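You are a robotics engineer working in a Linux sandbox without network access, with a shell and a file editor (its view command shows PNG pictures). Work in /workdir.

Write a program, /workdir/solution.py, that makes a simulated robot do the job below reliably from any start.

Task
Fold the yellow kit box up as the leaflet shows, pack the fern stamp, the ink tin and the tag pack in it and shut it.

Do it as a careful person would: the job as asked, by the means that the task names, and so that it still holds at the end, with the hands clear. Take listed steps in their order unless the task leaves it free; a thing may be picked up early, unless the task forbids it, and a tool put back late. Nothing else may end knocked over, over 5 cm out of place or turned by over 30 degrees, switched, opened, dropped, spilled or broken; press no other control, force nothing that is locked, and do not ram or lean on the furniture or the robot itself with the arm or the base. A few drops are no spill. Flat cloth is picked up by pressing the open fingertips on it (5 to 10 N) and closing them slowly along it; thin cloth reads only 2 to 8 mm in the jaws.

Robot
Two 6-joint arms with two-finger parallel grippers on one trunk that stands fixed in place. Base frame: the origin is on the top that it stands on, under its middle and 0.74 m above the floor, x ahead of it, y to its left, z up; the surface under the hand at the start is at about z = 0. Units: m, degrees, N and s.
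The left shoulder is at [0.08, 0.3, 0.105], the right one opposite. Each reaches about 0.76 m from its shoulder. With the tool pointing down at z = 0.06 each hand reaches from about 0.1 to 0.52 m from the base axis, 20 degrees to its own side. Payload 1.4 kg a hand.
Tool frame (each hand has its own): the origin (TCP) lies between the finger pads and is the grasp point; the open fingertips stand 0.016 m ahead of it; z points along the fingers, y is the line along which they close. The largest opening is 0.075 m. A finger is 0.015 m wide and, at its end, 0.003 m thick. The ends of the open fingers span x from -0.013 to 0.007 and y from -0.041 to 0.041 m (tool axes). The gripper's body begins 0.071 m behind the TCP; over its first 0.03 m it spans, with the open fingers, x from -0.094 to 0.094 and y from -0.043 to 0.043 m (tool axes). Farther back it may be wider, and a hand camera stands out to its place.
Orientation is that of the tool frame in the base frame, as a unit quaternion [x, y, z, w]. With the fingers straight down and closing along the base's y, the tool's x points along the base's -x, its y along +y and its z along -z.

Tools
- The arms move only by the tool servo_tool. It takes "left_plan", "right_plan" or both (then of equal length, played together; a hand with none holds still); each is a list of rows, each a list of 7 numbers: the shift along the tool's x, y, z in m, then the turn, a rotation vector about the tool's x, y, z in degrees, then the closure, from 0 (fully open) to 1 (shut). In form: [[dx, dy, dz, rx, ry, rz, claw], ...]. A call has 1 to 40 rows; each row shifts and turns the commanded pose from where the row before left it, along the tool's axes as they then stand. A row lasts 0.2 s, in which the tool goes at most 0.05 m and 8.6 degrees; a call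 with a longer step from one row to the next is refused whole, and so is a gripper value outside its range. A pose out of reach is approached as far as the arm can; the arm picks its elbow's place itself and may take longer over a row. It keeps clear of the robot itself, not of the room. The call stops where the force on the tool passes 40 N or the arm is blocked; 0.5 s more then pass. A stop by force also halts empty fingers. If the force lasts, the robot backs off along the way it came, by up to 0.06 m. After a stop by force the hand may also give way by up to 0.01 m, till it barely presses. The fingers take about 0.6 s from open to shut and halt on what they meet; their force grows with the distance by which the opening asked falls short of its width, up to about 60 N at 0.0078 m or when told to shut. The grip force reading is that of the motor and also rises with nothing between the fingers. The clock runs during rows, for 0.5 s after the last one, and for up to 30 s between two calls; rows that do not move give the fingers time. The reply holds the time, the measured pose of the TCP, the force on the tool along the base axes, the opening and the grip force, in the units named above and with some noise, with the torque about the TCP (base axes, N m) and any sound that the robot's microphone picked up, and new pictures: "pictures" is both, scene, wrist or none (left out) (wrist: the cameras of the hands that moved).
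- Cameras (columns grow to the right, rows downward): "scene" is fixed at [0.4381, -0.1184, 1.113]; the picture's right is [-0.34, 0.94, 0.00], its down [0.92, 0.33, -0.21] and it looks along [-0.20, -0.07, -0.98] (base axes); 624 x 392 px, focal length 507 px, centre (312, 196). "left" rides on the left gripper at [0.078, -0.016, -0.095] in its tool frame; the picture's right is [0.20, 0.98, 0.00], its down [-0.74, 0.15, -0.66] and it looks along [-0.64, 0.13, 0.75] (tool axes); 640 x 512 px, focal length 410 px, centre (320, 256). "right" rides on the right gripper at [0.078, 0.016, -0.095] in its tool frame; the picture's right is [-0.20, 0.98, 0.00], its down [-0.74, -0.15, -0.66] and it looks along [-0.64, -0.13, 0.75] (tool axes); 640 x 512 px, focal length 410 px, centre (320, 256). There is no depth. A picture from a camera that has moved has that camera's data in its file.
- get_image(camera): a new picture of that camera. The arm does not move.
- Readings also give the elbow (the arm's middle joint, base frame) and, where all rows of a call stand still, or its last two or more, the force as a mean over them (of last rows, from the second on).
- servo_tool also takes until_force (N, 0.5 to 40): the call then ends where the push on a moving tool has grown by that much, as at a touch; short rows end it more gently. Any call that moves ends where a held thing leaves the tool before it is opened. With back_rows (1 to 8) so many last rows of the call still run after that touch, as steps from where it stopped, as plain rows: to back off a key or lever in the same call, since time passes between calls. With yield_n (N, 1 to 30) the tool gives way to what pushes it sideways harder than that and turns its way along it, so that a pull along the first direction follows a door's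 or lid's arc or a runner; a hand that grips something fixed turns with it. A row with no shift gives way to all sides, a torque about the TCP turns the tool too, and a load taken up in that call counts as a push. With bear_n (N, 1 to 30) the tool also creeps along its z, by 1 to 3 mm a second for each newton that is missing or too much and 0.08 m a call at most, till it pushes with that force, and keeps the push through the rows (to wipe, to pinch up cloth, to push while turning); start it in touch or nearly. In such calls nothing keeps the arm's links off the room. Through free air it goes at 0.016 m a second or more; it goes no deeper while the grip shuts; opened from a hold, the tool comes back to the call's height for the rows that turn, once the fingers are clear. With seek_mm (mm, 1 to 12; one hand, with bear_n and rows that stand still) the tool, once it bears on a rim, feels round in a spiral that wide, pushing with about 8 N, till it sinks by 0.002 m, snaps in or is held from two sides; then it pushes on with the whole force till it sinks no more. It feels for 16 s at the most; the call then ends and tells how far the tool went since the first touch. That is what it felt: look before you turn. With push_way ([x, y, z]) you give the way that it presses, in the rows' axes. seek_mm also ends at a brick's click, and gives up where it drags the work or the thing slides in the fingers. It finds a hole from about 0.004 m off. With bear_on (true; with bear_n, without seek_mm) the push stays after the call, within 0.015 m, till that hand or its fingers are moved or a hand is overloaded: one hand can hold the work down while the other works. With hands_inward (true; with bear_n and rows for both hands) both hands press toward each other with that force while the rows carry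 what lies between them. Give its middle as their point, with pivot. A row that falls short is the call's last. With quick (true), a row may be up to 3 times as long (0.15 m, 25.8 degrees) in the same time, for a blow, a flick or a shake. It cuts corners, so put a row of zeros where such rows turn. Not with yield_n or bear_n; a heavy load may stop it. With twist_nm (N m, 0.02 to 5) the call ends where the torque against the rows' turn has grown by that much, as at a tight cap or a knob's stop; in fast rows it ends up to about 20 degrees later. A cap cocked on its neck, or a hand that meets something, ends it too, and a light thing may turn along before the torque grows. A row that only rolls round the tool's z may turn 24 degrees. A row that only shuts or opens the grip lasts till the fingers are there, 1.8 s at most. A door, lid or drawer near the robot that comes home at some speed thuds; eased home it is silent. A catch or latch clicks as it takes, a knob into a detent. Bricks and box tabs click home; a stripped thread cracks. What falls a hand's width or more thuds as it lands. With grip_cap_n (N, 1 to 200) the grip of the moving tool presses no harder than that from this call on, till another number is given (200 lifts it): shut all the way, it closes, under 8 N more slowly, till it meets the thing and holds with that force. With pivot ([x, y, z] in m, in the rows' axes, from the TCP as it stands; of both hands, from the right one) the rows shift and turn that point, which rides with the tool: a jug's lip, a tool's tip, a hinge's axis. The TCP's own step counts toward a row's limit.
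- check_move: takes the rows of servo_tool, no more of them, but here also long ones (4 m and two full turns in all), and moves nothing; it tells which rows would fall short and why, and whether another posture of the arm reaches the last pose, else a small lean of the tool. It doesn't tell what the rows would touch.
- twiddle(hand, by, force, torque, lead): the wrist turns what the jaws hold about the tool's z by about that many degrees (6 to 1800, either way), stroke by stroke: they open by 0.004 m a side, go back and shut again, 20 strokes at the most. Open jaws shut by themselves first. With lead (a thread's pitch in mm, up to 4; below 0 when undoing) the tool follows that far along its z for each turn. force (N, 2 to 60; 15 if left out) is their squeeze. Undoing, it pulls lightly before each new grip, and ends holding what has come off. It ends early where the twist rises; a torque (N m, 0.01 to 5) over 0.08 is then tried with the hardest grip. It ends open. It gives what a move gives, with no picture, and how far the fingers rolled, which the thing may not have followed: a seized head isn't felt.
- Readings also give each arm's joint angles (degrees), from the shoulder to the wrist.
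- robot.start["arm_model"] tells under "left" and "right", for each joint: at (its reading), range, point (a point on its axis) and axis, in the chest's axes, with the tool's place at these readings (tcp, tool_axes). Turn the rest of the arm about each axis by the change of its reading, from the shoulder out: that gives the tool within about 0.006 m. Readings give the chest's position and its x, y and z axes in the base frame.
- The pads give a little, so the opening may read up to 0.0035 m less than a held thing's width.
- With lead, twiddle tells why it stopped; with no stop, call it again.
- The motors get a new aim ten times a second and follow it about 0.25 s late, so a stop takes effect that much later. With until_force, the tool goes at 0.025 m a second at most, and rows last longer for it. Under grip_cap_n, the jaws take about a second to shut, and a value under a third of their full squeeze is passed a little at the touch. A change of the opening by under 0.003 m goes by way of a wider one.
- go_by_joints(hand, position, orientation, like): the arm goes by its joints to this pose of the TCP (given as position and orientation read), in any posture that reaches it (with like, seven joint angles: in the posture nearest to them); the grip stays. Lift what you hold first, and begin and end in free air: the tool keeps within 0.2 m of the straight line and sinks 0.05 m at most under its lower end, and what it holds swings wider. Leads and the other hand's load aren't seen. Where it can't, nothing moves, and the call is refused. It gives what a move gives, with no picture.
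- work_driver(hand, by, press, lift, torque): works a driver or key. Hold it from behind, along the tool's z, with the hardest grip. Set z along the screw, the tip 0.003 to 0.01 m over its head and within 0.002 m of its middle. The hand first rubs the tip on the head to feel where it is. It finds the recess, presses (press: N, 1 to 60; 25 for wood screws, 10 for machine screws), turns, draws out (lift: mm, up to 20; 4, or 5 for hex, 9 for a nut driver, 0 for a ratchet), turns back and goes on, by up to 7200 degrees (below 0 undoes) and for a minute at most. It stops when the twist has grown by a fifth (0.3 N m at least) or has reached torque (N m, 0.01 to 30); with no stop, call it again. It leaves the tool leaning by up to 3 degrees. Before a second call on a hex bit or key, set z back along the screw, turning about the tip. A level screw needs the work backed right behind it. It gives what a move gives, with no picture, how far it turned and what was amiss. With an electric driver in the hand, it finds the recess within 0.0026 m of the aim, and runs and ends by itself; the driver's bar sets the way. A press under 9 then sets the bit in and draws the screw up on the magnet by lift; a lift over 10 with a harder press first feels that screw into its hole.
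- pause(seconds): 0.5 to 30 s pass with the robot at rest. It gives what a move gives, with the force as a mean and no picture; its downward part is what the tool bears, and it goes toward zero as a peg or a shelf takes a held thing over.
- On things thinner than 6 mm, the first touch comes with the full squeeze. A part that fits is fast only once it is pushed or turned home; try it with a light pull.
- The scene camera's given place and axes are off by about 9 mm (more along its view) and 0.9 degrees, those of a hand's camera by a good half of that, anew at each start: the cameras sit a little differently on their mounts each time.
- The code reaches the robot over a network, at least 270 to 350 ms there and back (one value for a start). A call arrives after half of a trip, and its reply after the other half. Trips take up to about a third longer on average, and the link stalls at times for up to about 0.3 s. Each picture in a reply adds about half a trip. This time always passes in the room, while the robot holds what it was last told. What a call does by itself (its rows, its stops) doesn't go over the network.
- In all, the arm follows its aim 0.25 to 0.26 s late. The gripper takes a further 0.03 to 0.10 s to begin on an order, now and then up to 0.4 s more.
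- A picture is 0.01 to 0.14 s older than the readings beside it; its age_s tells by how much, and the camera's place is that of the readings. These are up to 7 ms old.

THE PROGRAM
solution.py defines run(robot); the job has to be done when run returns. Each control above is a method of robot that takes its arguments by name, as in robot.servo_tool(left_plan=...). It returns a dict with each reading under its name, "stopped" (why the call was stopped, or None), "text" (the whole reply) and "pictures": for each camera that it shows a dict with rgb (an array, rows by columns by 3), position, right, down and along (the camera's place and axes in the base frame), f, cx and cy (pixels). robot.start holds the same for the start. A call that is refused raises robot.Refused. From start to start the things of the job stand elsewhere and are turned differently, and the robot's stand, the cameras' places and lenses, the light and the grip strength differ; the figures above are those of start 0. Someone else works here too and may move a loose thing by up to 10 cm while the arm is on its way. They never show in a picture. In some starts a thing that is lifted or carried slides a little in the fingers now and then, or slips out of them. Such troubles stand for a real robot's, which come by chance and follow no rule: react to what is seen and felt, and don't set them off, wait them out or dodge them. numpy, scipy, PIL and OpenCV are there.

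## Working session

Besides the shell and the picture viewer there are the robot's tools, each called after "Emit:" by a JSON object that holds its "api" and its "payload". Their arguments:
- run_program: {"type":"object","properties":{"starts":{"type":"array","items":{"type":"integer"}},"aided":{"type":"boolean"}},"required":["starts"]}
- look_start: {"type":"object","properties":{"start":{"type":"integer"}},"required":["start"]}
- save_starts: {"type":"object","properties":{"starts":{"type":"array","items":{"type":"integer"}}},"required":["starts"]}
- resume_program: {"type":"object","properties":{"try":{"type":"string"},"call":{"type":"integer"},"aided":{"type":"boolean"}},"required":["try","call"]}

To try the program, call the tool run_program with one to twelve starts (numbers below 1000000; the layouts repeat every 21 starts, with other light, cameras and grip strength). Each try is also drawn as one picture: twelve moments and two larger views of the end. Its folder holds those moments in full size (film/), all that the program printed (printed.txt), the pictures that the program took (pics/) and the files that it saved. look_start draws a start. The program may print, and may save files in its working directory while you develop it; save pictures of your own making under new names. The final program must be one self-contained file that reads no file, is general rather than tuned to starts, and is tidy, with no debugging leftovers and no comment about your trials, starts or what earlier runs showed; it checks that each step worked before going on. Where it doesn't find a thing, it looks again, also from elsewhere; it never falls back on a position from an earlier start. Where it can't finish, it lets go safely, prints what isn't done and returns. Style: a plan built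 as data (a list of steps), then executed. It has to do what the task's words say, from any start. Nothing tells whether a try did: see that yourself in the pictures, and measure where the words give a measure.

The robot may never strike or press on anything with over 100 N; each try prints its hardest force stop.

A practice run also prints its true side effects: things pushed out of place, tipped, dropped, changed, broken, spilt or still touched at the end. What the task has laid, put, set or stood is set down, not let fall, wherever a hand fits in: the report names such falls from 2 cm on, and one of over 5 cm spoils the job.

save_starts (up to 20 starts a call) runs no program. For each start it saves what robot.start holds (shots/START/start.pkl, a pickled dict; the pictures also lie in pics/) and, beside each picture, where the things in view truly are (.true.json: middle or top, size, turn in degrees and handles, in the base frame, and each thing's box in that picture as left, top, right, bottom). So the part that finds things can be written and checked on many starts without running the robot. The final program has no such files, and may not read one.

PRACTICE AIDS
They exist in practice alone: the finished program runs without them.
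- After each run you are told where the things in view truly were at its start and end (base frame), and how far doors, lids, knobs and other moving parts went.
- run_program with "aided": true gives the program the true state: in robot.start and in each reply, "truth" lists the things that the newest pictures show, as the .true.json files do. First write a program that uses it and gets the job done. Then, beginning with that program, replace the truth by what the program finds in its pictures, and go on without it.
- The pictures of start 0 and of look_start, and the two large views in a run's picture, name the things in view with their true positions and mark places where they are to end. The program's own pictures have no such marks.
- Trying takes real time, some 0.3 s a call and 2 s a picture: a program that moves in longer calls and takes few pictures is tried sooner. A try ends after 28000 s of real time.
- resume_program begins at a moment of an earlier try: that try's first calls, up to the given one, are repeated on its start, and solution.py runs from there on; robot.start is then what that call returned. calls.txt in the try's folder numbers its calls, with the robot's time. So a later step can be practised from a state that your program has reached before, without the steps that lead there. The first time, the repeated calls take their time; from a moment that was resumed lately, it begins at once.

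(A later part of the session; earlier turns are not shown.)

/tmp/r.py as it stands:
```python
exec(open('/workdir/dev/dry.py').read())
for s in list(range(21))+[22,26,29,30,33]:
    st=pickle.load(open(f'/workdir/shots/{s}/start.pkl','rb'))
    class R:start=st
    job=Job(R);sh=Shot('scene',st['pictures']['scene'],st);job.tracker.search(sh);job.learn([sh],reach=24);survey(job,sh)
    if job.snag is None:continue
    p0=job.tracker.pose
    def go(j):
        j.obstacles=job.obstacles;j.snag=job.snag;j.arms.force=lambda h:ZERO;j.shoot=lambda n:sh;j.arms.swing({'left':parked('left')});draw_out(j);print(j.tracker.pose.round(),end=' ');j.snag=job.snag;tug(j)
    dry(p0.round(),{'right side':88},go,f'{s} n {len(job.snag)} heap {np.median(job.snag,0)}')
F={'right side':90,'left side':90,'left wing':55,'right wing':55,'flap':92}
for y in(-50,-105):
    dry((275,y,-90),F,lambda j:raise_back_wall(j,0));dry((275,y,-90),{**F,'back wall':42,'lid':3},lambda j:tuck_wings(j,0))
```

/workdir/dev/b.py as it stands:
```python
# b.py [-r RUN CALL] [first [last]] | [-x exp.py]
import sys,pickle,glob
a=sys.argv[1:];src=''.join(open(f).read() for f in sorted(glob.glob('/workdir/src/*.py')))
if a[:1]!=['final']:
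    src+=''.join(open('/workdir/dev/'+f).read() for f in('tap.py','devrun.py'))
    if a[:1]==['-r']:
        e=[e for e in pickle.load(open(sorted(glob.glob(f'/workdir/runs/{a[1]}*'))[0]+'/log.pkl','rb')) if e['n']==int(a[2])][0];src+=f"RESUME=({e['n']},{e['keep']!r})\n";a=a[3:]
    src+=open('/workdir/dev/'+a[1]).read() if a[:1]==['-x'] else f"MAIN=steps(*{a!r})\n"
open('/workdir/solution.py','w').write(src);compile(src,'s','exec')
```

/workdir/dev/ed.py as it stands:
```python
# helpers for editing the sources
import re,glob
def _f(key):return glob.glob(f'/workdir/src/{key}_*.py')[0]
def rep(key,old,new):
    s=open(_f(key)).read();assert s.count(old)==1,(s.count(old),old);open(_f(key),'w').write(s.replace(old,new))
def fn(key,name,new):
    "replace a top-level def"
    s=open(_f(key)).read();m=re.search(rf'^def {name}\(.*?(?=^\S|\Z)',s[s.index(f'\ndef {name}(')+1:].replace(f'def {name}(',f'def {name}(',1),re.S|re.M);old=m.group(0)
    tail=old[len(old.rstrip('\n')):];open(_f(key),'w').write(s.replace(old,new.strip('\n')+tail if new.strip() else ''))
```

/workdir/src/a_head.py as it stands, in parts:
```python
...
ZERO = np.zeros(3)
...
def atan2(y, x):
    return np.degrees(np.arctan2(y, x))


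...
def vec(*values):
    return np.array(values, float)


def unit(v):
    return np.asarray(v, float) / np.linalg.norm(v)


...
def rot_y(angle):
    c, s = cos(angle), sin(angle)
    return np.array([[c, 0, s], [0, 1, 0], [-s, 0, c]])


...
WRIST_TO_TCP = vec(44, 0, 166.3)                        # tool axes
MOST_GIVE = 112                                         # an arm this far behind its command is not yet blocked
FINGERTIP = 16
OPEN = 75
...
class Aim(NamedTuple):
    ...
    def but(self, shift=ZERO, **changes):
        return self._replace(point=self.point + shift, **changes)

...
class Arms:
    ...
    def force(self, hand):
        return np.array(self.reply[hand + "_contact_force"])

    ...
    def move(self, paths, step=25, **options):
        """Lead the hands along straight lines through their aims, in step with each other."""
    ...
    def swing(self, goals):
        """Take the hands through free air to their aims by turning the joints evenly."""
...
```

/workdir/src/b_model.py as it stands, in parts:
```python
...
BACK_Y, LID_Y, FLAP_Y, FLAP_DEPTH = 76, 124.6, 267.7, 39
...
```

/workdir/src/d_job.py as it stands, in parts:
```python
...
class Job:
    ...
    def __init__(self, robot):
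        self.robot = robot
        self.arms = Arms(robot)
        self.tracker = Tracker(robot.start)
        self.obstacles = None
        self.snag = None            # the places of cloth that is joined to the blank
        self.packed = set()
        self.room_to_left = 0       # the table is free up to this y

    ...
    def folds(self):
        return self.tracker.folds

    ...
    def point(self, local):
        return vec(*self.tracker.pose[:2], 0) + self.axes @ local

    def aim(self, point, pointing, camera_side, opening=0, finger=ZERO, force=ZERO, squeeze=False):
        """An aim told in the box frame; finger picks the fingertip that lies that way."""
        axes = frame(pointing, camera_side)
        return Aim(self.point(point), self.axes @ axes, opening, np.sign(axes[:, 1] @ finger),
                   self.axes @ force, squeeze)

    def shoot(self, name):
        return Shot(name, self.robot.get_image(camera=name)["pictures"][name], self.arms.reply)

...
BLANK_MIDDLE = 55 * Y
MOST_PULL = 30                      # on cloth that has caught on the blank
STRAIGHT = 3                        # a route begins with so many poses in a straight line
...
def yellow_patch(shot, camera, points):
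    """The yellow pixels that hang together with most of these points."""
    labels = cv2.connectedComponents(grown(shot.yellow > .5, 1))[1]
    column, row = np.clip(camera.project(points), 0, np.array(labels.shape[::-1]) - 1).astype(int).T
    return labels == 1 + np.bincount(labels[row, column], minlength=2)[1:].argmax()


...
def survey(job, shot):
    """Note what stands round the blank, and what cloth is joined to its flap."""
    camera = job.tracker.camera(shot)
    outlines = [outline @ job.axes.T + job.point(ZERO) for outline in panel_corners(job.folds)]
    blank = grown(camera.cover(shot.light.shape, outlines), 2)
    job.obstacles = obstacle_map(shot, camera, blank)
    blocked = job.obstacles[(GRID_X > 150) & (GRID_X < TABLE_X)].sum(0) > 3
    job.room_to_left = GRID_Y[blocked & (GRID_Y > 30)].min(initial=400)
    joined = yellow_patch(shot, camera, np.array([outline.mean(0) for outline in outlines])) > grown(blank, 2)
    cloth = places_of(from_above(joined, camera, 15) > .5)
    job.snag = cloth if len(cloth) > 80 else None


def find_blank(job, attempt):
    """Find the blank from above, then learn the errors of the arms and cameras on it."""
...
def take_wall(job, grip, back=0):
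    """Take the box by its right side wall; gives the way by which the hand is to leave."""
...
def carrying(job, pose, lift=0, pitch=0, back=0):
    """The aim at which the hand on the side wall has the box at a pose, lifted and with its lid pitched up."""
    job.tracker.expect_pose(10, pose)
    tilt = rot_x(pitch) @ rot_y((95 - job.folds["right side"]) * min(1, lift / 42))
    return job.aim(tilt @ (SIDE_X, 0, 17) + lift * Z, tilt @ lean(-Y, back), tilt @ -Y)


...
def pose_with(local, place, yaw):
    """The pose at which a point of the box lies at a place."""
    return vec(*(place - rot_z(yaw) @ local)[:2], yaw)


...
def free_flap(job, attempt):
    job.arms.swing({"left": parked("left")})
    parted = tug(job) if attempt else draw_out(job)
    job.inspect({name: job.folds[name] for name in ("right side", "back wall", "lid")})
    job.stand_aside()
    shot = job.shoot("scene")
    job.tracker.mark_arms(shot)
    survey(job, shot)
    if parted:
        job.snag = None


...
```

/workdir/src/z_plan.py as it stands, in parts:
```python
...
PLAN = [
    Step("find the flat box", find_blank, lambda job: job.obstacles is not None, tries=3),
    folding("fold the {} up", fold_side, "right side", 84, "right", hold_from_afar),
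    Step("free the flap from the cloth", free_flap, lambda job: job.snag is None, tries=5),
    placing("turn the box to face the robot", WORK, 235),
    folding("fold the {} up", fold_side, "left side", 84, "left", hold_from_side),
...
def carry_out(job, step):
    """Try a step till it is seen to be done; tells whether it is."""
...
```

```bash
cd /workdir; python3 - <<'E'
import sys;sys.path.insert(0,'/workdir/dev')
from ed import *
rep('a','MOST_GIVE = 112','MOST_GIVE = 104')
rep('d','MOST_PULL = 30 ','MOST_PULL = 23 ')
fn('d','tug','''
def tug(job, on_flap):
    """Pinch the cloth where it has caught on a corner of the flap and draw the box off it; tells if they came apart."""
    arms, start, lift, back = job.arms, job.tracker.pose, 125, 25
    cloth = (job.snag - job.point(ZERO)) @ job.axes
    corner = vec(65, FLAP_Y + FLAP_DEPTH, 0)
    if (np.linalg.norm(cloth - corner, axis=1) < 24).sum() < 12:
        corner[0] = -65
    spot, opening = (corner * (.74, 1, 1) - 16 * Y, 48) if on_flap else (corner + 22 * Y, OPEN)
    pinch = job.aim(spot + 3 * Z, -Z, Y + .4 * X, opening)
    heap = pinch.but(job.heap - pinch.point + (0, -25, 50), opening=0)
    anchor = heap.but((0, 70, lift - 35))
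    line = unit((anchor.point - (420, -300, 0)) * (1, 1, 0))
    yaw = atan2(-line[0], line[1]) - 15 + corner[0] / 13

    def apart(distance, tension=0):
        pose = pose_with(corner, anchor.point - distance * line, yaw)
        return carrying(job, pose, lift, 0, back).but(force=-tension * line)

    arms.swing({"left": pinch.but(150 * Z)})
    away = take_wall(job, 200, back)
    arms.move({"left": [pinch.but(10 * Z), pinch.but(force=-3 * Z), pinch.but(force=-3 * Z, opening=0)]})
    tension = 0
    with suppress(Failure):     # whatever comes of the pull, both things have to be laid down
        arms.move({"left": [pinch.but(lift * Z, opening=0), anchor],
                   "right": [carrying(job, start, lift, 0, back), apart(90)]})
        for distance in range(125, 340, 35):
            tension = max(0, arms.force("right") @ line)
            if tension > MOST_PULL:
                break
            arms.move({"right": apart(distance, tension)})
    if tension > MOST_PULL:
        arms.move({"right": arms.aim["right"]})
        arms.move({"left": [anchor, heap], "right": [apart(90), carrying(job, start, 45, 0, back)]})
    with suppress(Failure):
        arms.move({"left": [heap, *[heap.but(opening=OPEN)] * 2, heap.but(130 * Z, opening=OPEN)]})
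    shot = job.shoot("scene")
    camera = job.tracker.camera(shot)
    lid = np.array([job.point((x, y, arms.aim["right"].point[2] - 25)) for x in (-50, 0, 50) for y in (150, 200, 250)])
    parted = not (yellow_patch(shot, camera, lid) & yellow_patch(shot, camera, job.snag)).any()
    arms.move({"right": [carrying(job, start, height, height / 25, back) for height in (lift if parted else 45, 0)]}, step=14)
    arms.move(away(), step=14)
    return parted
''')
rep('d','parted = tug(job) if attempt','parted = tug(job, attempt % 2) if attempt')
rep('d','''        self.snag = None            # the places of cloth that is joined to the blank
''','''        self.snag = None            # the places of cloth that is joined to the blank
        self.heap = None            # where that cloth belongs
''')
rep('d','''    job.snag = cloth if len(cloth) > 80 else None
''','''    job.snag = cloth if len(cloth) > 80 else None
    if job.heap is None and job.snag is not None:
        job.heap = np.median(cloth, 0)
''')
rep('d','''rot_y((95 - job.folds["right side"]) * min(1, lift / 42))''','''rot_y((95 - job.folds["right side"]) * min(1, lift / 42) + max(0, lift - 45) / 8)''')
E
sed -i 's/j.snag=job.snag;tug(j)/j.snag=job.snag;j.heap=job.heap;tug(j,1)/; /^F=/,$d; s/list(range(21))+\[22,26,29,30,33\]/[1,2,5,6,8,9,12,22,26,29]/' /tmp/r.py; python3 /tmp/r.py
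```

```text
[ 298. -145.    8.] 1 n 2226 heap [243. 276.   0.] [243. -98.  -1.] tug leanr -19 ; tug leanl -11 
[ 347. -177.   28.] 2 n 2598 heap [240. 255.   0.] [ 259. -148.   16.] take_wall leanr -4 ; tug leanr -22 ; tug leanl -9 
[ 318. -260.   11.] 6 n 2426 heap [333. 195.   0.] [ 307. -201.   11.] tug leanl -7 ; tug leanr -24 
[ 247. -177.    8.] 8 n 2206 heap [240. 246.   0.] [ 191. -121.   -1.] tug leanr -24 ; tug leanl -10 
[ 294. -229.   14.] 9 n 2407 heap [318. 183.   0.] [ 264. -174.   11.] tug leanr -26 ; tug leanl -7 
[ 242. -187.   11.] 12 n 2562 heap [261. 228.   0.] [ 167. -134.   -1.] tug leanr -20 ; tug leanl -7 
[ 283. -173.    8.] 22 n 2127 heap [231. 261.   0.] [ 228. -126.   -1.] tug leanl -11 ; tug leanr -21 
[ 260. -149.    5.] 29 n 2173 heap [276. 282.   0.] [223. -90.  -1.] tug leanr -18 ; tug leanl -8 
```

```bash
cd /workdir; python3 - <<'E'
import sys;sys.path.insert(0,'/workdir/dev')
from ed import *
rep('d',''' + max(0, lift - 45) / 8)''',''')''')
rep('d','(0, -25, 50)','(0, -45, 50)')
rep('d','(0, 70, lift - 35)','(0, 85, lift - 40)')
E
cat > dev/e19.py <<'E'
LIMIT=80
_tug=tug
def tug(job,on):
    job.tugged=True;r=_tug(job,on);print('tug',on,'parted',r);return r
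def MAIN(job):
    for s in PLAN:
        if not carry_out(job,s):print('NOT DONE',s.name);return
        if 'turn the' in s.name and getattr(job,'tugged',0):return
E
python3 dev/b.py -x e19.py; nproc
```

```text
2
```

Emit:
{"api": "run_program", "payload": {"starts": [1,5,8,9,7,11,13,15,16,17,18,20], "aided": true}}

```text
start 1: the program ran to its end; ended at 246 s after 109 calls; force stops 0; side effects: none; picture: runs/085_start1/film.png
truly, at the start (base frame, m): yellow kit box middle [0.241, -0.12, 0.002], turned -1.0 degrees; fern stamp middle [0.327, -0.405, 0.015], turned 101.0 degrees; yellow kit box inside top [0.241, -0.118, 0.003], turned -1.0 degrees; ink tin middle [0.24, -0.422, 0.015], turned 101.0 degrees; tag pack middle [0.154, -0.438, 0.015], turned 101.0 degrees; orange t-shirt middle [0.275, -0.594, 0.032], its own corners (two of the hem, then the upper outer ends) [[0.243, -0.572, 0.001], [0.243, -0.592, 0.003], [0.291, -0.684, 0.001], [0.211, -0.532, 0.006]], the middle of its top edge [0.386, -0.56, 0.004], 21% lying open; folded teal t-shirt middle [0.025, -0.625, 0.031], turned 91.0 degrees; yellow t-shirt middle [0.25, 0.234, 0.032], its own corners (two of the hem, then the upper outer ends) [[0.282, 0.212, 0.001], [0.282, 0.232, 0.003], [0.234, 0.324, 0.001], [0.314, 0.173, 0.007]], the middle of its top edge [0.139, 0.2, 0.004], 21% lying open; folded teal t-shirt middle [0.015, -0.629, 0.01], turned 89.0 degrees; goods board middle [0.24, -0.422, 0.003], turned 101.0 degrees; yellow kit box lid flap middle [0.246, 0.167, 0.004], turned to 0.0 degrees (shut 90.0, open 0.0); yellow kit box right lid wing middle [0.345, 0.078, 0.003], turned to -0.0 degrees (shut 90.0, open 0.0); yellow kit box lid middle [0.244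, 0.076, 0.003], turned to 0.4 degrees (shut 90.0, open 0.0); yellow kit box inner wall middle [0.239, -0.275, 0.002], turned to 0.0 degrees (shut 90.0, open 0.0); yellow kit box wall top middle [0.239, -0.248, 0.002], turned to 0.0 degrees (shut 90.0, open 0.0); yellow kit box right back ear middle [0.353, -0.021, 0.002], turned to 0.0 degrees (shut 90.0, open 0.0)
truly, at the end (base frame, m): yellow kit box middle [0.312, -0.093, 0.002], turned -91.0 degrees; fern stamp middle [0.33, -0.415, 0.015], turned 105.0 degrees; yellow kit box inside top [0.314, -0.093, 0.004], turned -91.0 degrees; ink tin middle [0.265, -0.466, 0.015], turned 128.0 degrees; yellow kit box right front ear middle [0.213, -0.195, 0.025], turned to -34.6 degrees (shut 90.0, open 0.0); yellow kit box right side middle [0.311, -0.18, 0.026], turned to 89.0 degrees (shut 90.0, open 0.0); yellow kit box left front ear middle [0.211, 0.019, 0.002], turned to 1.2 degrees (shut 90.0, open 0.0); yellow t-shirt middle [0.251, 0.243, 0.028], its own corners (two of the hem, then the upper outer ends) [[0.284, 0.213, 0.001], [0.283, 0.233, 0.003], [0.235, 0.325, 0.001], [0.299, 0.184, 0.046]], the middle of its top edge [0.193, 0.165, 0.002], 21% lying open; yellow kit box left side middle [0.314, 0.017, 0.002], turned to 0.4 degrees (shut 90.0, open 0.0); yellow kit box front wall middle [0.211, -0.092, 0.002], turned to 0.8 degrees (shut 90.0, open 0.0); yellow kit box wall top middle [0.184, -0.091, 0.002], turned to 0.3 degrees (shut 90.0, open 0.0); yellow kit box inner wall middle [0.157, -0.091, 0.002], turned to 0.1 degrees (shut 90.0, open 0.0); yellow kit box right back ear middle [0.406, -0.197, 0.027], turned to -34.7 degrees (shut 90.0, open 0.0); yellow kit box left back ear middle [0.414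, 0.016, 0.003], turned to 0.1 degrees (shut 90.0, open 0.0); goods board middle [0.245, -0.438, 0.003], turned 105.0 degrees; yellow kit box back wall middle [0.413, -0.095, 0.002], turned to -1.6 degrees (shut 90.0, open 0.0)
truly, parts that move: yellow kit box lid flap turns from 90 (shut) to 0 (open) degrees: 0 at the start, -1.2 to 0.1 on the way, -0.9 at the end; yellow kit box right lid wing turns from 90 (shut) to 0 (open) degrees: -0 at the start, -0 to 0.7 on the way, 0.7 at the end; yellow kit box lid turns from 90 (shut) to 0 (open) degrees: 0.4 at the start, -1.6 to 0.5 on the way, -1.1 at the end; yellow kit box inner wall turns from 90 (shut) to 0 (open) degrees: 0 at the start, 0 to 0.1 on the way, 0.1 at the end; yellow kit box wall top turns from 90 (shut) to 0 (open) degrees: 0 at the start, 0 to 0.3 on the way, 0.3 at the end; yellow kit box right back ear turns from 90 (shut) to 0 (open) degrees: 0 at the start, -70.2 to 0.1 on the way, -34.7 at the end; yellow kit box left lid wing turns from 90 (shut) to 0 (open) degrees: -0 at the start, -0 to 0.1 on the way, 0.1 at the end; yellow kit box back wall turns from 90 (shut) to 0 (open) degrees: 0.3 at the start, -2.9 to 0.4 on the way, -1.6 at the end

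start 5: the program ran to its end; ended at 399 s after 167 calls; force stops 0; side effects: none; picture: runs/085_start5/film.png
truly, at the start (base frame, m): yellow kit box middle [0.26, 0.002, 0.002], turned -26.0 degrees; fern stamp middle [0.439, -0.33, 0.015], turned 85.0 degrees; yellow kit box inside top [0.261, 0.003, 0.003], turned -26.0 degrees; ink tin middle [0.351, -0.322, 0.015], turned 85.0 degrees; tag pack middle [0.263, -0.314, 0.015], turned 85.0 degrees; yellow kit box lid flap middle [0.388, 0.259, 0.006], turned to -0.0 degrees (shut 90.0, open 0.0); goods board middle [0.351, -0.322, 0.003], turned 85.0 degrees; yellow t-shirt middle [0.3, 0.334, 0.033], its own corners (two of the hem, then the upper outer ends) [[0.333, 0.312, 0.001], [0.332, 0.332, 0.003], [0.284, 0.424, 0.001], [0.362, 0.268, 0.008]], the middle of its top edge [0.189, 0.3, 0.004], 20% lying open; yellow kit box lid middle [0.347, 0.177, 0.004], turned to 0.6 degrees (shut 90.0, open 0.0); yellow kit box left lid wing middle [0.259, 0.225, 0.004], turned to -0.0 degrees (shut 90.0, open 0.0); yellow kit box right lid wing middle [0.439, 0.136, 0.004], turned to -0.0 degrees (shut 90.0, open 0.0); yellow kit box right front ear middle [0.314, -0.139, 0.002], turned to 0.0 degrees (shut 90.0, open 0.0); orange t-shirt middle [0.325, -0.494, 0.032], its own corners (two of the hem, then the upper outer ends) [[0.293, -0.472, 0.001], [0.293, -0.492, 0.003], [0.341, -0.584, 0.001], [0.261, -0.432, 0.006]], the middle of its top edge [0.436, -0.46, 0.004], 21% lying open; yellow kit box back wall middle [0.305, 0.092, 0.002], turned to 0.7 degrees (shut 90.0, open 0.0); yellow kit box left back ear middle [0.206, 0.14, 0.002], turned to -0.0 degrees (shut 90.0, open 0.0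); yellow kit box right back ear middle [0.404, 0.042, 0.002], turned to 0.0 degrees (shut 90.0, open 0.0)
truly, at the end (base frame, m): yellow kit box middle [0.253, -0.039, 0.002], turned -32.0 degrees; fern stamp middle [0.439, -0.33, 0.015], turned 85.0 degrees; yellow kit box inside top [0.254, -0.038, 0.004], turned -32.0 degrees; ink tin middle [0.351, -0.322, 0.015], turned 85.0 degrees; tag pack middle [0.263, -0.314, 0.015], turned 85.0 degrees; yellow t-shirt middle [0.321, 0.344, 0.026], its own corners (two of the hem, then the upper outer ends) [[0.365, 0.318, 0.001], [0.354, 0.337, 0.001], [0.276, 0.419, 0.001], [0.371, 0.203, 0.003]], the middle of its top edge [0.343, 0.322, 0.019], 22% lying open; baren knob middle [0.205, -0.68, 0.017], turned -90.0 degrees; folded teal t-shirt middle [0.075, -0.525, 0.031], turned 91.0 degrees; folded teal t-shirt middle [0.065, -0.529, 0.01], turned 89.0 degrees; orange t-shirt middle [0.325, -0.494, 0.032], its own corners (two of the hem, then the upper outer ends) [[0.293, -0.472, 0.001], [0.293, -0.492, 0.003], [0.341, -0.584, 0.001], [0.261, -0.432, 0.006]], the middle of its top edge [0.436, -0.46, 0.004], 21% lying open; yellow kit box left lid wing middle [0.274, 0.183, 0.007], turned to -0.0 degrees (shut 90.0, open 0.0); yellow kit box lid flap middle [0.405, 0.204, 0.011], turned to -0.9 degrees (shut 90.0, open 0.0); baren cover middle [0.175, -0.785, 0.011], turned 90.0 degrees; yellow kit box lid middle [0.357, 0.127, 0.007], turned to 1.0 degrees (shut 90.0, open 0.0); yellow kit box left back ear middle [0.213, 0.104, 0.003], turned to 0.1 degrees (shut 90.0, open 0.0); yellow kit box right lid wing middle [0.444, 0.076, 0.008], turned to 0.6 degrees (shut 90.0, open 0.0)
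truly, parts that move: yellow kit box lid flap turns from 90 (shut) to 0 (open) degrees: -0 at the start, -5.8 to -0 on the way, -0.9 at the end; yellow kit box lid turns from 90 (shut) to 0 (open) degrees: 0.6 at the start, -5.4 to 1.8 on the way, 1 at the end; yellow kit box left lid wing turns from 90 (shut) to 0 (open) degrees: -0 at the start, -0 to -0 on the way, -0 at the end; yellow kit box right lid wing turns from 90 (shut) to 0 (open) degrees: -0 at the start, -0 to 0.7 on the way, 0.6 at the end; yellow kit box right front ear turns from 90 (shut) to 0 (open) degrees: 0 at the start, -69.9 to 0 on the way, -34.3 at the end; yellow kit box back wall turns from 90 (shut) to 0 (open) degrees: 0.7 at the start, -8 to 1.8 on the way, 1.3 at the end; yellow kit box left back ear turns from 90 (shut) to 0 (open) degrees: -0 at the start, -0 to 0.2 on the way, 0.1 at the end; yellow kit box right back ear turns from 90 (shut) to 0 (open) degrees: 0 at the start, -69.8 to 0.1 on the way, -34.6 at the end

start 8: the program ran to its end; ended at 400 s after 171 calls; force stops 0; side effects: none; picture: runs/085_start8/film.png
truly, at the start (base frame, m): yellow kit box middle [0.202, -0.104, 0.002], turned -2.0 degrees; fern stamp middle [0.346, -0.433, 0.015], turned 84.0 degrees; yellow kit box inside top [0.202, -0.103, 0.003], turned -2.0 degrees; ink tin middle [0.258, -0.424, 0.015], turned 84.0 degrees; tag pack middle [0.171, -0.414, 0.015], turned 84.0 degrees; orange t-shirt middle [0.272, -0.601, 0.03], its own corners (two of the hem, then the upper outer ends) [[0.243, -0.572, 0.001], [0.243, -0.592, 0.003], [0.291, -0.685, 0.001], [0.211, -0.532, 0.006]], the middle of its top edge [0.384, -0.557, 0.007], 21% lying open; yellow t-shirt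 middle [0.25, 0.234, 0.033], its own corners (two of the hem, then the upper outer ends) [[0.282, 0.212, 0.001], [0.282, 0.232, 0.003], [0.234, 0.324, 0.001], [0.313, 0.173, 0.007]], the middle of its top edge [0.137, 0.201, 0.008], 20% lying open; folded teal t-shirt middle [0.025, -0.625, 0.031], turned 91.0 degrees; baren knob middle [0.155, -0.78, 0.017], turned -90.0 degrees; goods board middle [0.258, -0.424, 0.003], turned 84.0 degrees; yellow kit box lid flap middle [0.209, 0.183, 0.005], turned to -0.0 degrees (shut 90.0, open 0.0); yellow kit box right lid wing middle [0.307, 0.092, 0.004], turned to -0.0 degrees (shut 90.0, open 0.0); baren cover middle [0.125, -0.885, 0.011], turned 90.0 degrees; yellow kit box lid middle [0.207, 0.092, 0.004], turned to 0.6 degrees (shut 90.0, open 0.0); yellow kit box right back ear middle [0.315, -0.007, 0.002], turned to -0.0 degrees (shut 90.0, open 0.0); yellow kit box left lid wing middle [0.107, 0.097, 0.004], turned to -0.0 degrees (shut 90.0, open 0.0)
truly, at the end (base frame, m): yellow kit box middle [0.246, -0.153, 0.002], turned 0.0 degrees; fern stamp middle [0.346, -0.433, 0.015], turned 84.0 degrees; yellow kit box inside top [0.246, -0.151, 0.003], turned 0.0 degrees; ink tin middle [0.258, -0.424, 0.015], turned 84.0 degrees; tag pack middle [0.171, -0.414, 0.015], turned 84.0 degrees; orange t-shirt middle [0.272, -0.601, 0.03], its own corners (two of the hem, then the upper outer ends) [[0.243, -0.572, 0.001], [0.243, -0.592, 0.003], [0.291, -0.685, 0.001], [0.211, -0.532, 0.006]], the middle of its top edge [0.384, -0.557, 0.007], 21% lying open; yellow t-shirt middle [0.25, 0.239, 0.021], its own corners (two of the hem, then the upper outer ends) [[0.277, 0.199, 0.001], [0.281, 0.224, 0.001], [0.236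, 0.325, 0.001], [0.35, 0.138, 0.001]], the middle of its top edge [0.201, 0.2, 0.017], 26% lying open; folded teal t-shirt middle [0.025, -0.625, 0.031], turned 91.0 degrees; folded teal t-shirt middle [0.015, -0.629, 0.01], turned 89.0 degrees; baren knob middle [0.155, -0.78, 0.017], turned -90.0 degrees; goods board middle [0.258, -0.424, 0.003], turned 84.0 degrees; yellow kit box lid flap middle [0.248, 0.134, 0.007], turned to -2.4 degrees (shut 90.0, open 0.0); baren cover middle [0.125, -0.885, 0.011], turned 90.0 degrees; yellow kit box right lid wing middle [0.347, 0.046, 0.005], turned to -0.0 degrees (shut 90.0, open 0.0); yellow kit box lid middle [0.247, 0.043, 0.005], turned to 1.1 degrees (shut 90.0, open 0.0); yellow kit box inner wall middle [0.245, -0.308, 0.004], turned to 1.2 degrees (shut 90.0, open 0.0)
truly, parts that move: yellow kit box lid flap turns from 90 (shut) to 0 (open) degrees: -0 at the start, -15 to -0 on the way, -2.4 at the end; yellow kit box right lid wing turns from 90 (shut) to 0 (open) degrees: -0 at the start, -0 to -0 on the way, -0 at the end; yellow kit box lid turns from 90 (shut) to 0 (open) degrees: 0.6 at the start, -5.3 to 1.4 on the way, 1.1 at the end; yellow kit box right back ear turns from 90 (shut) to 0 (open) degrees: -0 at the start, -34.7 to 0.1 on the way, -15.2 at the end; yellow kit box left lid wing turns from 90 (shut) to 0 (open) degrees: -0 at the start, -0 to -0 on the way, -0 at the end; yellow kit box back wall turns from 90 (shut) to 0 (open) degrees: 0.6 at the start, -10.3 to 1.2 on the way, 0.8 at the end; yellow kit box left side turns from 90 (shut) to 0 (open) degrees: 0 at the start, 0 to 0.5 on the way, 0.5 at the end; yellow kit box left back ear turns from 90 (shut) to 0 (open) degrees: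 -0 at the start, -0 to 0.2 on the way, 0.1 at the end

start 9: the program ran to its end; ended at 293 s after 129 calls; force stops 0; side effects: none; picture: runs/085_start9/film.png
truly, at the start (base frame, m): yellow kit box middle [0.251, -0.153, 0.002], turned 10.0 degrees; fern stamp middle [0.301, -0.481, 0.015], turned 72.0 degrees; yellow kit box inside top [0.251, -0.151, 0.003], turned 10.0 degrees; ink tin middle [0.217, -0.455, 0.015], turned 72.0 degrees; tag pack middle [0.133, -0.428, 0.015], turned 72.0 degrees; folded teal t-shirt middle [0.075, -0.675, 0.031], turned 91.0 degrees; orange t-shirt middle [0.325, -0.644, 0.032], its own corners (two of the hem, then the upper outer ends) [[0.293, -0.622, 0.001], [0.293, -0.642, 0.003], [0.341, -0.734, 0.001], [0.261, -0.582, 0.006]], the middle of its top edge [0.436, -0.61, 0.004], 21% lying open; yellow t-shirt middle [0.3, 0.184, 0.032], its own corners (two of the hem, then the upper outer ends) [[0.332, 0.162, 0.001], [0.332, 0.182, 0.003], [0.284, 0.274, 0.001], [0.365, 0.122, 0.006]], the middle of its top edge [0.188, 0.151, 0.007], 21% lying open; folded teal t-shirt middle [0.065, -0.679, 0.01], turned 89.0 degrees; goods board middle [0.217, -0.455, 0.003], turned 72.0 degrees; baren knob middle [0.205, -0.83, 0.017], turned -90.0 degrees; yellow kit box right lid wing middle [0.315, 0.061, 0.003], turned to 0.0 degrees (shut 90.0, open 0.0); yellow kit box lid flap middle [0.2, 0.13, 0.004], turned to -0.0 degrees (shut 90.0, open 0.0); yellow kit box lid middle [0.216, 0.04, 0.003], turned to 0.6 degrees (shut 90.0, open 0.0); yellow kit box inner wall middle [0.278, -0.306, 0.002], turned to 0.0 degrees (shut 90.0, open 0.0); yellow kit box right back ear middle [0.342, -0.035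, 0.002], turned to 0.0 degrees (shut 90.0, open 0.0)
truly, at the end (base frame, m): yellow kit box middle [0.326, -0.11, 0.002], turned -90.0 degrees; fern stamp middle [0.298, -0.509, 0.015], turned 70.0 degrees; yellow kit box inside top [0.328, -0.11, 0.004], turned -90.0 degrees; ink tin middle [0.205, -0.526, 0.015], turned 40.0 degrees; tag pack middle [0.133, -0.449, 0.015], turned 70.0 degrees; yellow kit box right front ear middle [0.227, -0.21, 0.025], turned to -22.8 degrees (shut 90.0, open 0.0); yellow kit box right side middle [0.327, -0.197, 0.026], turned to 88.1 degrees (shut 90.0, open 0.0); yellow kit box left front ear middle [0.223, 0.0, 0.002], turned to 1.3 degrees (shut 90.0, open 0.0); yellow t-shirt middle [0.311, 0.211, 0.028], its own corners (two of the hem, then the upper outer ends) [[0.327, 0.169, 0.001], [0.328, 0.188, 0.005], [0.281, 0.256, 0.001], [0.368, 0.134, 0.012]], the middle of its top edge [0.293, 0.138, 0.053], 21% lying open; yellow kit box left side middle [0.325, 0.001, 0.002], turned to 0.2 degrees (shut 90.0, open 0.0); yellow kit box front wall middle [0.226, -0.111, 0.002], turned to 0.8 degrees (shut 90.0, open 0.0); yellow kit box wall top middle [0.198, -0.111, 0.002], turned to 1.3 degrees (shut 90.0, open 0.0); yellow kit box inner wall middle [0.171, -0.111, 0.003], turned to 1.1 degrees (shut 90.0, open 0.0); yellow kit box left back ear middle [0.426, 0.001, 0.003], turned to 0.1 degrees (shut 90.0, open 0.0); yellow kit box right back ear middle [0.425, -0.207, 0.026], turned to -22.8 degrees (shut 90.0, open 0.0); goods board middle [0.215, -0.48, 0.003], turned 70.0 degrees
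truly, parts that move: yellow kit box right lid wing turns from 90 (shut) to 0 (open) degrees: 0 at the start, 0 to 0.1 on the way, 0.1 at the end; yellow kit box lid flap turns from 90 (shut) to 0 (open) degrees: -0 at the start, -2.1 to 1.4 on the way, 1.3 at the end; yellow kit box lid turns from 90 (shut) to 0 (open) degrees: 0.6 at the start, -3 to 1.7 on the way, -1 at the end; yellow kit box inner wall turns from 90 (shut) to 0 (open) degrees: 0 at the start, 0 to 1.1 on the way, 1.1 at the end; yellow kit box right back ear turns from 90 (shut) to 0 (open) degrees: 0 at the start, -48.8 to 0.1 on the way, -22.8 at the end; yellow kit box left front ear turns from 90 (shut) to 0 (open) degrees: 0.4 at the start, 0.4 to 1.3 on the way, 1.3 at the end; yellow kit box back wall turns from 90 (shut) to 0 (open) degrees: 0.2 at the start, -4.6 to 1.6 on the way, -0.8 at the end; yellow kit box left side turns from 90 (shut) to 0 (open) degrees: 0.1 at the start, 0.1 to 0.2 on the way, 0.2 at the end

start 7: the program ran to its end; ended at 1289 s after 674 calls; force stops 0; side effects: none; picture: runs/085_start7/film.png
truly, at the start (base frame, m): yellow kit box middle [0.264, -0.109, 0.002], turned 32.0 degrees; fern stamp middle [0.378, -0.389, 0.015], turned 90.0 degrees; yellow kit box inside top [0.263, -0.108, 0.003], turned 32.0 degrees; ink tin middle [0.29, -0.39, 0.015], turned 90.0 degrees; tag pack middle [0.202, -0.39, 0.015], turned 90.0 degrees; yellow kit box inner wall middle [0.346, -0.241, 0.002], turned to 0.0 degrees (shut 90.0, open 0.0); yellow t-shirt middle [0.3, 0.234, 0.032], its own corners (two of the hem, then the upper outer ends) [[0.332, 0.212, 0.001], [0.332, 0.232, 0.003], [0.284, 0.324, 0.001], [0.364, 0.172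, 0.006]], the middle of its top edge [0.189, 0.2, 0.004], 21% lying open; yellow kit box wall top middle [0.332, -0.218, 0.002], turned to -0.0 degrees (shut 90.0, open 0.0); yellow kit box front wall middle [0.317, -0.195, 0.002], turned to -0.0 degrees (shut 90.0, open 0.0); goods board middle [0.29, -0.39, 0.003], turned 90.0 degrees; yellow kit box right front ear middle [0.412, -0.138, 0.002], turned to -0.0 degrees (shut 90.0, open 0.0); yellow kit box left front ear middle [0.224, -0.255, 0.002], turned to -0.0 degrees (shut 90.0, open 0.0); yellow kit box right lid wing middle [0.243, 0.113, 0.002], turned to 0.0 degrees (shut 90.0, open 0.0); yellow kit box right side middle [0.357, -0.051, 0.002], turned to 0.0 degrees (shut 90.0, open 0.0); yellow kit box left side middle [0.17, -0.168, 0.002], turned to 0.0 degrees (shut 90.0, open 0.0); yellow kit box right back ear middle [0.304, 0.034, 0.002], turned to 0.0 degrees (shut 90.0, open 0.0)
truly, at the end (base frame, m): yellow kit box middle [0.317, -0.048, 0.002], turned -90.0 degrees; fern stamp middle [0.318, -0.014, 0.012], turned 90.0 degrees; yellow kit box inside top [0.318, -0.048, 0.003], turned -90.0 degrees; ink tin middle [0.344, -0.081, 0.012], turned 89.0 degrees; tag pack middle [0.203, -0.39, 0.015], turned 90.0 degrees; yellow t-shirt middle [0.3, 0.234, 0.032], its own corners (two of the hem, then the upper outer ends) [[0.332, 0.212, 0.001], [0.332, 0.232, 0.003], [0.284, 0.324, 0.001], [0.364, 0.172, 0.006]], the middle of its top edge [0.189, 0.2, 0.004], 21% lying open; yellow kit box right side middle [0.317, -0.135, 0.026], turned to 90.3 degrees (shut 90.0, open 0.0); yellow kit box wall top middle [0.243, -0.049, 0.05], turned to 89.3 degrees (shut 90.0, open 0.0); yellow kit box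 left side middle [0.317, 0.038, 0.026], turned to 90.4 degrees (shut 90.0, open 0.0); yellow kit box front wall middle [0.24, -0.049, 0.026], turned to 89.4 degrees (shut 90.0, open 0.0); yellow kit box inner wall middle [0.247, -0.049, 0.026], turned to 89.8 degrees (shut 90.0, open 0.0); yellow kit box left front ear middle [0.243, 0.009, 0.025], turned to 89.6 degrees (shut 90.0, open 0.0); yellow kit box left back ear middle [0.389, 0.011, 0.025], turned to 90.9 degrees (shut 90.0, open 0.0); yellow kit box right back ear middle [0.39, -0.108, 0.025], turned to 89.4 degrees (shut 90.0, open 0.0); yellow kit box left lid wing middle [0.472, 0.041, 0.097], turned to 66.1 degrees (shut 90.0, open 0.0); goods board middle [0.291, -0.39, 0.003], turned 90.0 degrees
truly, parts that move: yellow kit box inner wall turns from 90 (shut) to 0 (open) degrees: 0 at the start, -0.4 to 112.8 on the way, 89.8 at the end; yellow kit box wall top turns from 90 (shut) to 0 (open) degrees: -0 at the start, -0 to 98.4 on the way, 89.3 at the end; yellow kit box front wall turns from 90 (shut) to 0 (open) degrees: -0 at the start, -0 to 91.6 on the way, 89.4 at the end; yellow kit box right front ear turns from 90 (shut) to 0 (open) degrees: -0 at the start, -70.1 to 155.5 on the way, 89.6 at the end; yellow kit box left front ear turns from 90 (shut) to 0 (open) degrees: -0 at the start, -71.3 to 152.4 on the way, 89.6 at the end; yellow kit box right lid wing turns from 90 (shut) to 0 (open) degrees: 0 at the start, 0 to 109.8 on the way, 63.1 at the end; yellow kit box right side turns from 90 (shut) to 0 (open) degrees: 0 at the start, 0 to 158.4 on the way, 90.3 at the end; yellow kit box left side turns from 90 (shut) to 0 (open) degrees: 0 at the start, 0 to 158.7 on the way, 90.4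 at the end

start 11: the program ran to its end; ended at 1312 s after 628 calls; force stops 0; side effects: none; picture: runs/085_start11/film.png
truly, at the start (base frame, m): yellow kit box middle [0.251, -0.191, 0.002], turned -23.0 degrees; fern stamp middle [0.327, -0.436, 0.015], turned 90.0 degrees; yellow kit box inside top [0.252, -0.19, 0.003], turned -23.0 degrees; ink tin middle [0.239, -0.437, 0.015], turned 90.0 degrees; tag pack middle [0.151, -0.437, 0.015], turned 90.0 degrees; orange t-shirt middle [0.271, -0.603, 0.03], its own corners (two of the hem, then the upper outer ends) [[0.243, -0.572, 0.001], [0.243, -0.592, 0.003], [0.29, -0.685, 0.001], [0.211, -0.532, 0.006]], the middle of its top edge [0.385, -0.558, 0.007], 21% lying open; baren knob middle [0.155, -0.78, 0.017], turned -90.0 degrees; folded teal t-shirt middle [0.025, -0.625, 0.031], turned 91.0 degrees; yellow t-shirt middle [0.25, 0.234, 0.032], its own corners (two of the hem, then the upper outer ends) [[0.282, 0.212, 0.001], [0.282, 0.232, 0.003], [0.234, 0.324, 0.001], [0.314, 0.172, 0.006]], the middle of its top edge [0.139, 0.2, 0.004], 21% lying open; goods board middle [0.239, -0.437, 0.003], turned 90.0 degrees; yellow kit box lid flap middle [0.364, 0.073, 0.002], turned to 0.0 degrees (shut 90.0, open 0.0); yellow kit box inner wall middle [0.19, -0.334, 0.002], turned to 0.0 degrees (shut 90.0, open 0.0); yellow kit box left lid wing middle [0.237, 0.032, 0.002], turned to 0.0 degrees (shut 90.0, open 0.0); yellow kit box lid middle [0.328, -0.011, 0.002], turned to 0.0 degrees (shut 90.0, open 0.0); yellow kit box wall top middle [0.201, -0.309, 0.002], turned to -0.0 degrees (shut 90.0, open 0.0); yellow kit box right front ear middle [0.312, -0.329, 0.002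], turned to -0.0 degrees (shut 90.0, open 0.0)
truly, at the end (base frame, m): yellow kit box middle [0.163, -0.028, 0.002], turned -100.0 degrees; fern stamp middle [0.17, 0.012, 0.012], turned 80.0 degrees; yellow kit box inside top [0.165, -0.029, 0.003], turned -100.0 degrees; ink tin middle [0.191, -0.063, 0.012], turned 82.0 degrees; tag pack middle [0.13, -0.054, 0.012], turned -100.0 degrees; yellow kit box right lid wing middle [0.266, -0.138, 0.111], turned to 61.7 degrees (shut 90.0, open 0.0); yellow kit box right side middle [0.148, -0.114, 0.026], turned to 89.3 degrees (shut 90.0, open 0.0); yellow t-shirt middle [0.25, 0.234, 0.032], its own corners (two of the hem, then the upper outer ends) [[0.282, 0.212, 0.001], [0.282, 0.232, 0.003], [0.234, 0.324, 0.001], [0.314, 0.172, 0.006]], the middle of its top edge [0.139, 0.2, 0.004], 21% lying open; yellow kit box left lid wing middle [0.296, 0.038, 0.112], turned to 69.6 degrees (shut 90.0, open 0.0); yellow kit box left side middle [0.178, 0.057, 0.026], turned to 89.9 degrees (shut 90.0, open 0.0); yellow kit box right back ear middle [0.225, -0.1, 0.026], turned to 91.3 degrees (shut 90.0, open 0.0); yellow kit box lid flap middle [0.299, -0.052, 0.173], turned to 101.4 degrees (shut 90.0, open 0.0); yellow kit box left back ear middle [0.246, 0.018, 0.026], turned to 90.6 degrees (shut 90.0, open 0.0); yellow kit box lid middle [0.295, -0.052, 0.103], turned to 26.3 degrees (shut 90.0, open 0.0); yellow kit box wall top middle [0.091, -0.016, 0.049], turned to 91.6 degrees (shut 90.0, open 0.0); yellow kit box back wall middle [0.256, -0.045, 0.019], turned to 44.8 degrees (shut 90.0, open 0.0)
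truly, parts that move: yellow kit box lid flap turns from 90 (shut) to 0 (open) degrees: 0 at the start, 0 to 172 on the way, 101.4 at the end; yellow kit box inner wall turns from 90 (shut) to 0 (open) degrees: 0 at the start, -0.4 to 112.6 on the way, 87.6 at the end; yellow kit box left lid wing turns from 90 (shut) to 0 (open) degrees: 0 at the start, 0 to 119.7 on the way, 69.6 at the end; yellow kit box lid turns from 90 (shut) to 0 (open) degrees: 0 at the start, -1.8 to 53 on the way, 26.3 at the end; yellow kit box wall top turns from 90 (shut) to 0 (open) degrees: -0 at the start, -0 to 103.5 on the way, 91.6 at the end; yellow kit box right front ear turns from 90 (shut) to 0 (open) degrees: -0 at the start, -71.1 to 158.1 on the way, 89.6 at the end; yellow kit box front wall turns from 90 (shut) to 0 (open) degrees: -0 at the start, -0 to 91.5 on the way, 89.4 at the end; yellow kit box left side turns from 90 (shut) to 0 (open) degrees: 0 at the start, 0 to 154.3 on the way, 89.9 at the end

start 13: the program ran to its end; ended at 1308 s after 632 calls; force stops 0; side effects: none; picture: runs/085_start13/film.png
truly, at the start (base frame, m): yellow kit box middle [0.237, -0.19, 0.002], turned -14.0 degrees; fern stamp middle [0.335, -0.438, 0.015], turned 88.0 degrees; yellow kit box inside top [0.237, -0.188, 0.003], turned -14.0 degrees; ink tin middle [0.247, -0.435, 0.015], turned 88.0 degrees; tag pack middle [0.159, -0.432, 0.015], turned 88.0 degrees; orange t-shirt middle [0.273, -0.598, 0.031], its own corners (two of the hem, then the upper outer ends) [[0.243, -0.572, 0.001], [0.243, -0.592, 0.003], [0.291, -0.685, 0.001], [0.211, -0.532, 0.006]], the middle of its top edge [0.386, -0.559, 0.005], 21% lying open; yellow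 t-shirt middle [0.25, 0.234, 0.032], its own corners (two of the hem, then the upper outer ends) [[0.282, 0.212, 0.001], [0.282, 0.232, 0.003], [0.234, 0.324, 0.001], [0.314, 0.172, 0.006]], the middle of its top edge [0.139, 0.2, 0.004], 21% lying open; folded teal t-shirt middle [0.025, -0.625, 0.031], turned 91.0 degrees; baren knob middle [0.155, -0.78, 0.017], turned -90.0 degrees; goods board middle [0.247, -0.435, 0.003], turned 88.0 degrees; yellow kit box lid flap middle [0.309, 0.088, 0.002], turned to 0.0 degrees (shut 90.0, open 0.0); baren cover middle [0.125, -0.885, 0.011], turned 90.0 degrees; yellow kit box inner wall middle [0.198, -0.34, 0.002], turned to 0.0 degrees (shut 90.0, open 0.0); yellow kit box wall top middle [0.205, -0.314, 0.002], turned to -0.0 degrees (shut 90.0, open 0.0); yellow kit box lid middle [0.286, 0.0, 0.002], turned to 0.0 degrees (shut 90.0, open 0.0); yellow kit box right lid wing middle [0.384, -0.022, 0.002], turned to 0.0 degrees (shut 90.0, open 0.0)
truly, at the end (base frame, m): yellow kit box middle [0.265, -0.051, 0.002], turned -79.0 degrees; fern stamp middle [0.258, -0.01, 0.012], turned 101.0 degrees; yellow kit box inside top [0.267, -0.051, 0.003], turned -79.0 degrees; ink tin middle [0.303, -0.076, 0.012], turned 102.0 degrees; tag pack middle [0.247, -0.086, 0.012], turned -78.0 degrees; yellow t-shirt middle [0.25, 0.234, 0.032], its own corners (two of the hem, then the upper outer ends) [[0.282, 0.212, 0.001], [0.282, 0.232, 0.003], [0.234, 0.324, 0.001], [0.314, 0.172, 0.006]], the middle of its top edge [0.139, 0.2, 0.004], 21% lying open; yellow kit box wall top middle [0.193, -0.065, 0.049], turned to 93.3 degrees (shut 90.0, open 0.0); yellow kit box right side middle [0.282, -0.136, 0.026], turned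 to 90.2 degrees (shut 90.0, open 0.0); yellow kit box front wall middle [0.19, -0.066, 0.026], turned to 89.4 degrees (shut 90.0, open 0.0); yellow kit box left side middle [0.248, 0.034, 0.026], turned to 89.5 degrees (shut 90.0, open 0.0); yellow kit box inner wall middle [0.197, -0.065, 0.026], turned to 85.8 degrees (shut 90.0, open 0.0); yellow kit box left lid wing middle [0.376, 0.066, 0.108], turned to 54.5 degrees (shut 90.0, open 0.0); yellow kit box left front ear middle [0.182, -0.009, 0.026], turned to 89.6 degrees (shut 90.0, open 0.0); yellow kit box left back ear middle [0.326, 0.022, 0.026], turned to 89.9 degrees (shut 90.0, open 0.0); yellow kit box right back ear middle [0.349, -0.095, 0.025], turned to 90.1 degrees (shut 90.0, open 0.0); yellow kit box right lid wing middle [0.411, -0.114, 0.108], turned to 63.2 degrees (shut 90.0, open 0.0)
truly, parts that move: yellow kit box lid flap turns from 90 (shut) to 0 (open) degrees: 0 at the start, 0 to 162.8 on the way, 95.8 at the end; yellow kit box inner wall turns from 90 (shut) to 0 (open) degrees: 0 at the start, -0.4 to 112.1 on the way, 85.8 at the end; yellow kit box wall top turns from 90 (shut) to 0 (open) degrees: -0 at the start, -0 to 101.9 on the way, 93.3 at the end; yellow kit box lid turns from 90 (shut) to 0 (open) degrees: 0 at the start, -29.4 to 46 on the way, 21.6 at the end; yellow kit box right lid wing turns from 90 (shut) to 0 (open) degrees: 0 at the start, 0 to 110.4 on the way, 63.2 at the end; yellow kit box front wall turns from 90 (shut) to 0 (open) degrees: -0 at the start, -0 to 90.5 on the way, 89.4 at the end; yellow kit box right front ear turns from 90 (shut) to 0 (open) degrees: -0 at the start, -66.9 to 153.2 on the way, 89.6 at the end; yellow kit box back wall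 turns from 90 (shut) to 0 (open) degrees: -0 at the start, -1.1 to 90.5 on the way, 42.5 at the end

start 15: the program ran to its end; ended at 1556 s after 782 calls; force stops 0; side effects: none; picture: runs/085_start15/film.png
truly, at the start (base frame, m): yellow kit box middle [0.24, -0.214, 0.002], turned 23.0 degrees; fern stamp middle [0.382, -0.492, 0.015], turned 89.0 degrees; yellow kit box inside top [0.239, -0.212, 0.003], turned 23.0 degrees; ink tin middle [0.294, -0.49, 0.015], turned 89.0 degrees; tag pack middle [0.206, -0.488, 0.015], turned 89.0 degrees; folded teal t-shirt middle [0.075, -0.675, 0.031], turned 91.0 degrees; orange t-shirt middle [0.325, -0.644, 0.032], its own corners (two of the hem, then the upper outer ends) [[0.293, -0.622, 0.001], [0.293, -0.642, 0.003], [0.341, -0.734, 0.001], [0.261, -0.582, 0.006]], the middle of its top edge [0.436, -0.61, 0.004], 21% lying open; folded teal t-shirt middle [0.065, -0.679, 0.01], turned 89.0 degrees; yellow t-shirt middle [0.3, 0.184, 0.032], its own corners (two of the hem, then the upper outer ends) [[0.332, 0.162, 0.001], [0.332, 0.182, 0.003], [0.284, 0.274, 0.001], [0.364, 0.122, 0.006]], the middle of its top edge [0.189, 0.15, 0.004], 21% lying open; goods board middle [0.294, -0.49, 0.003], turned 89.0 degrees; baren knob middle [0.205, -0.83, 0.017], turned -90.0 degrees; yellow kit box left front ear middle [0.178, -0.351, 0.002], turned to -0.0 degrees (shut 90.0, open 0.0); yellow kit box inner wall middle [0.3, -0.357, 0.002], turned to 0.0 degrees (shut 90.0, open 0.0); baren cover middle [0.175, -0.935, 0.011], turned 90.0 degrees; yellow kit box wall top middle [0.29, -0.332, 0.002], turned to -0.0 degrees (shut 90.0, open 0.0); yellow kit box right lid wing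 middle [0.255, 0.009, 0.002], turned to 0.0 degrees (shut 90.0, open 0.0)
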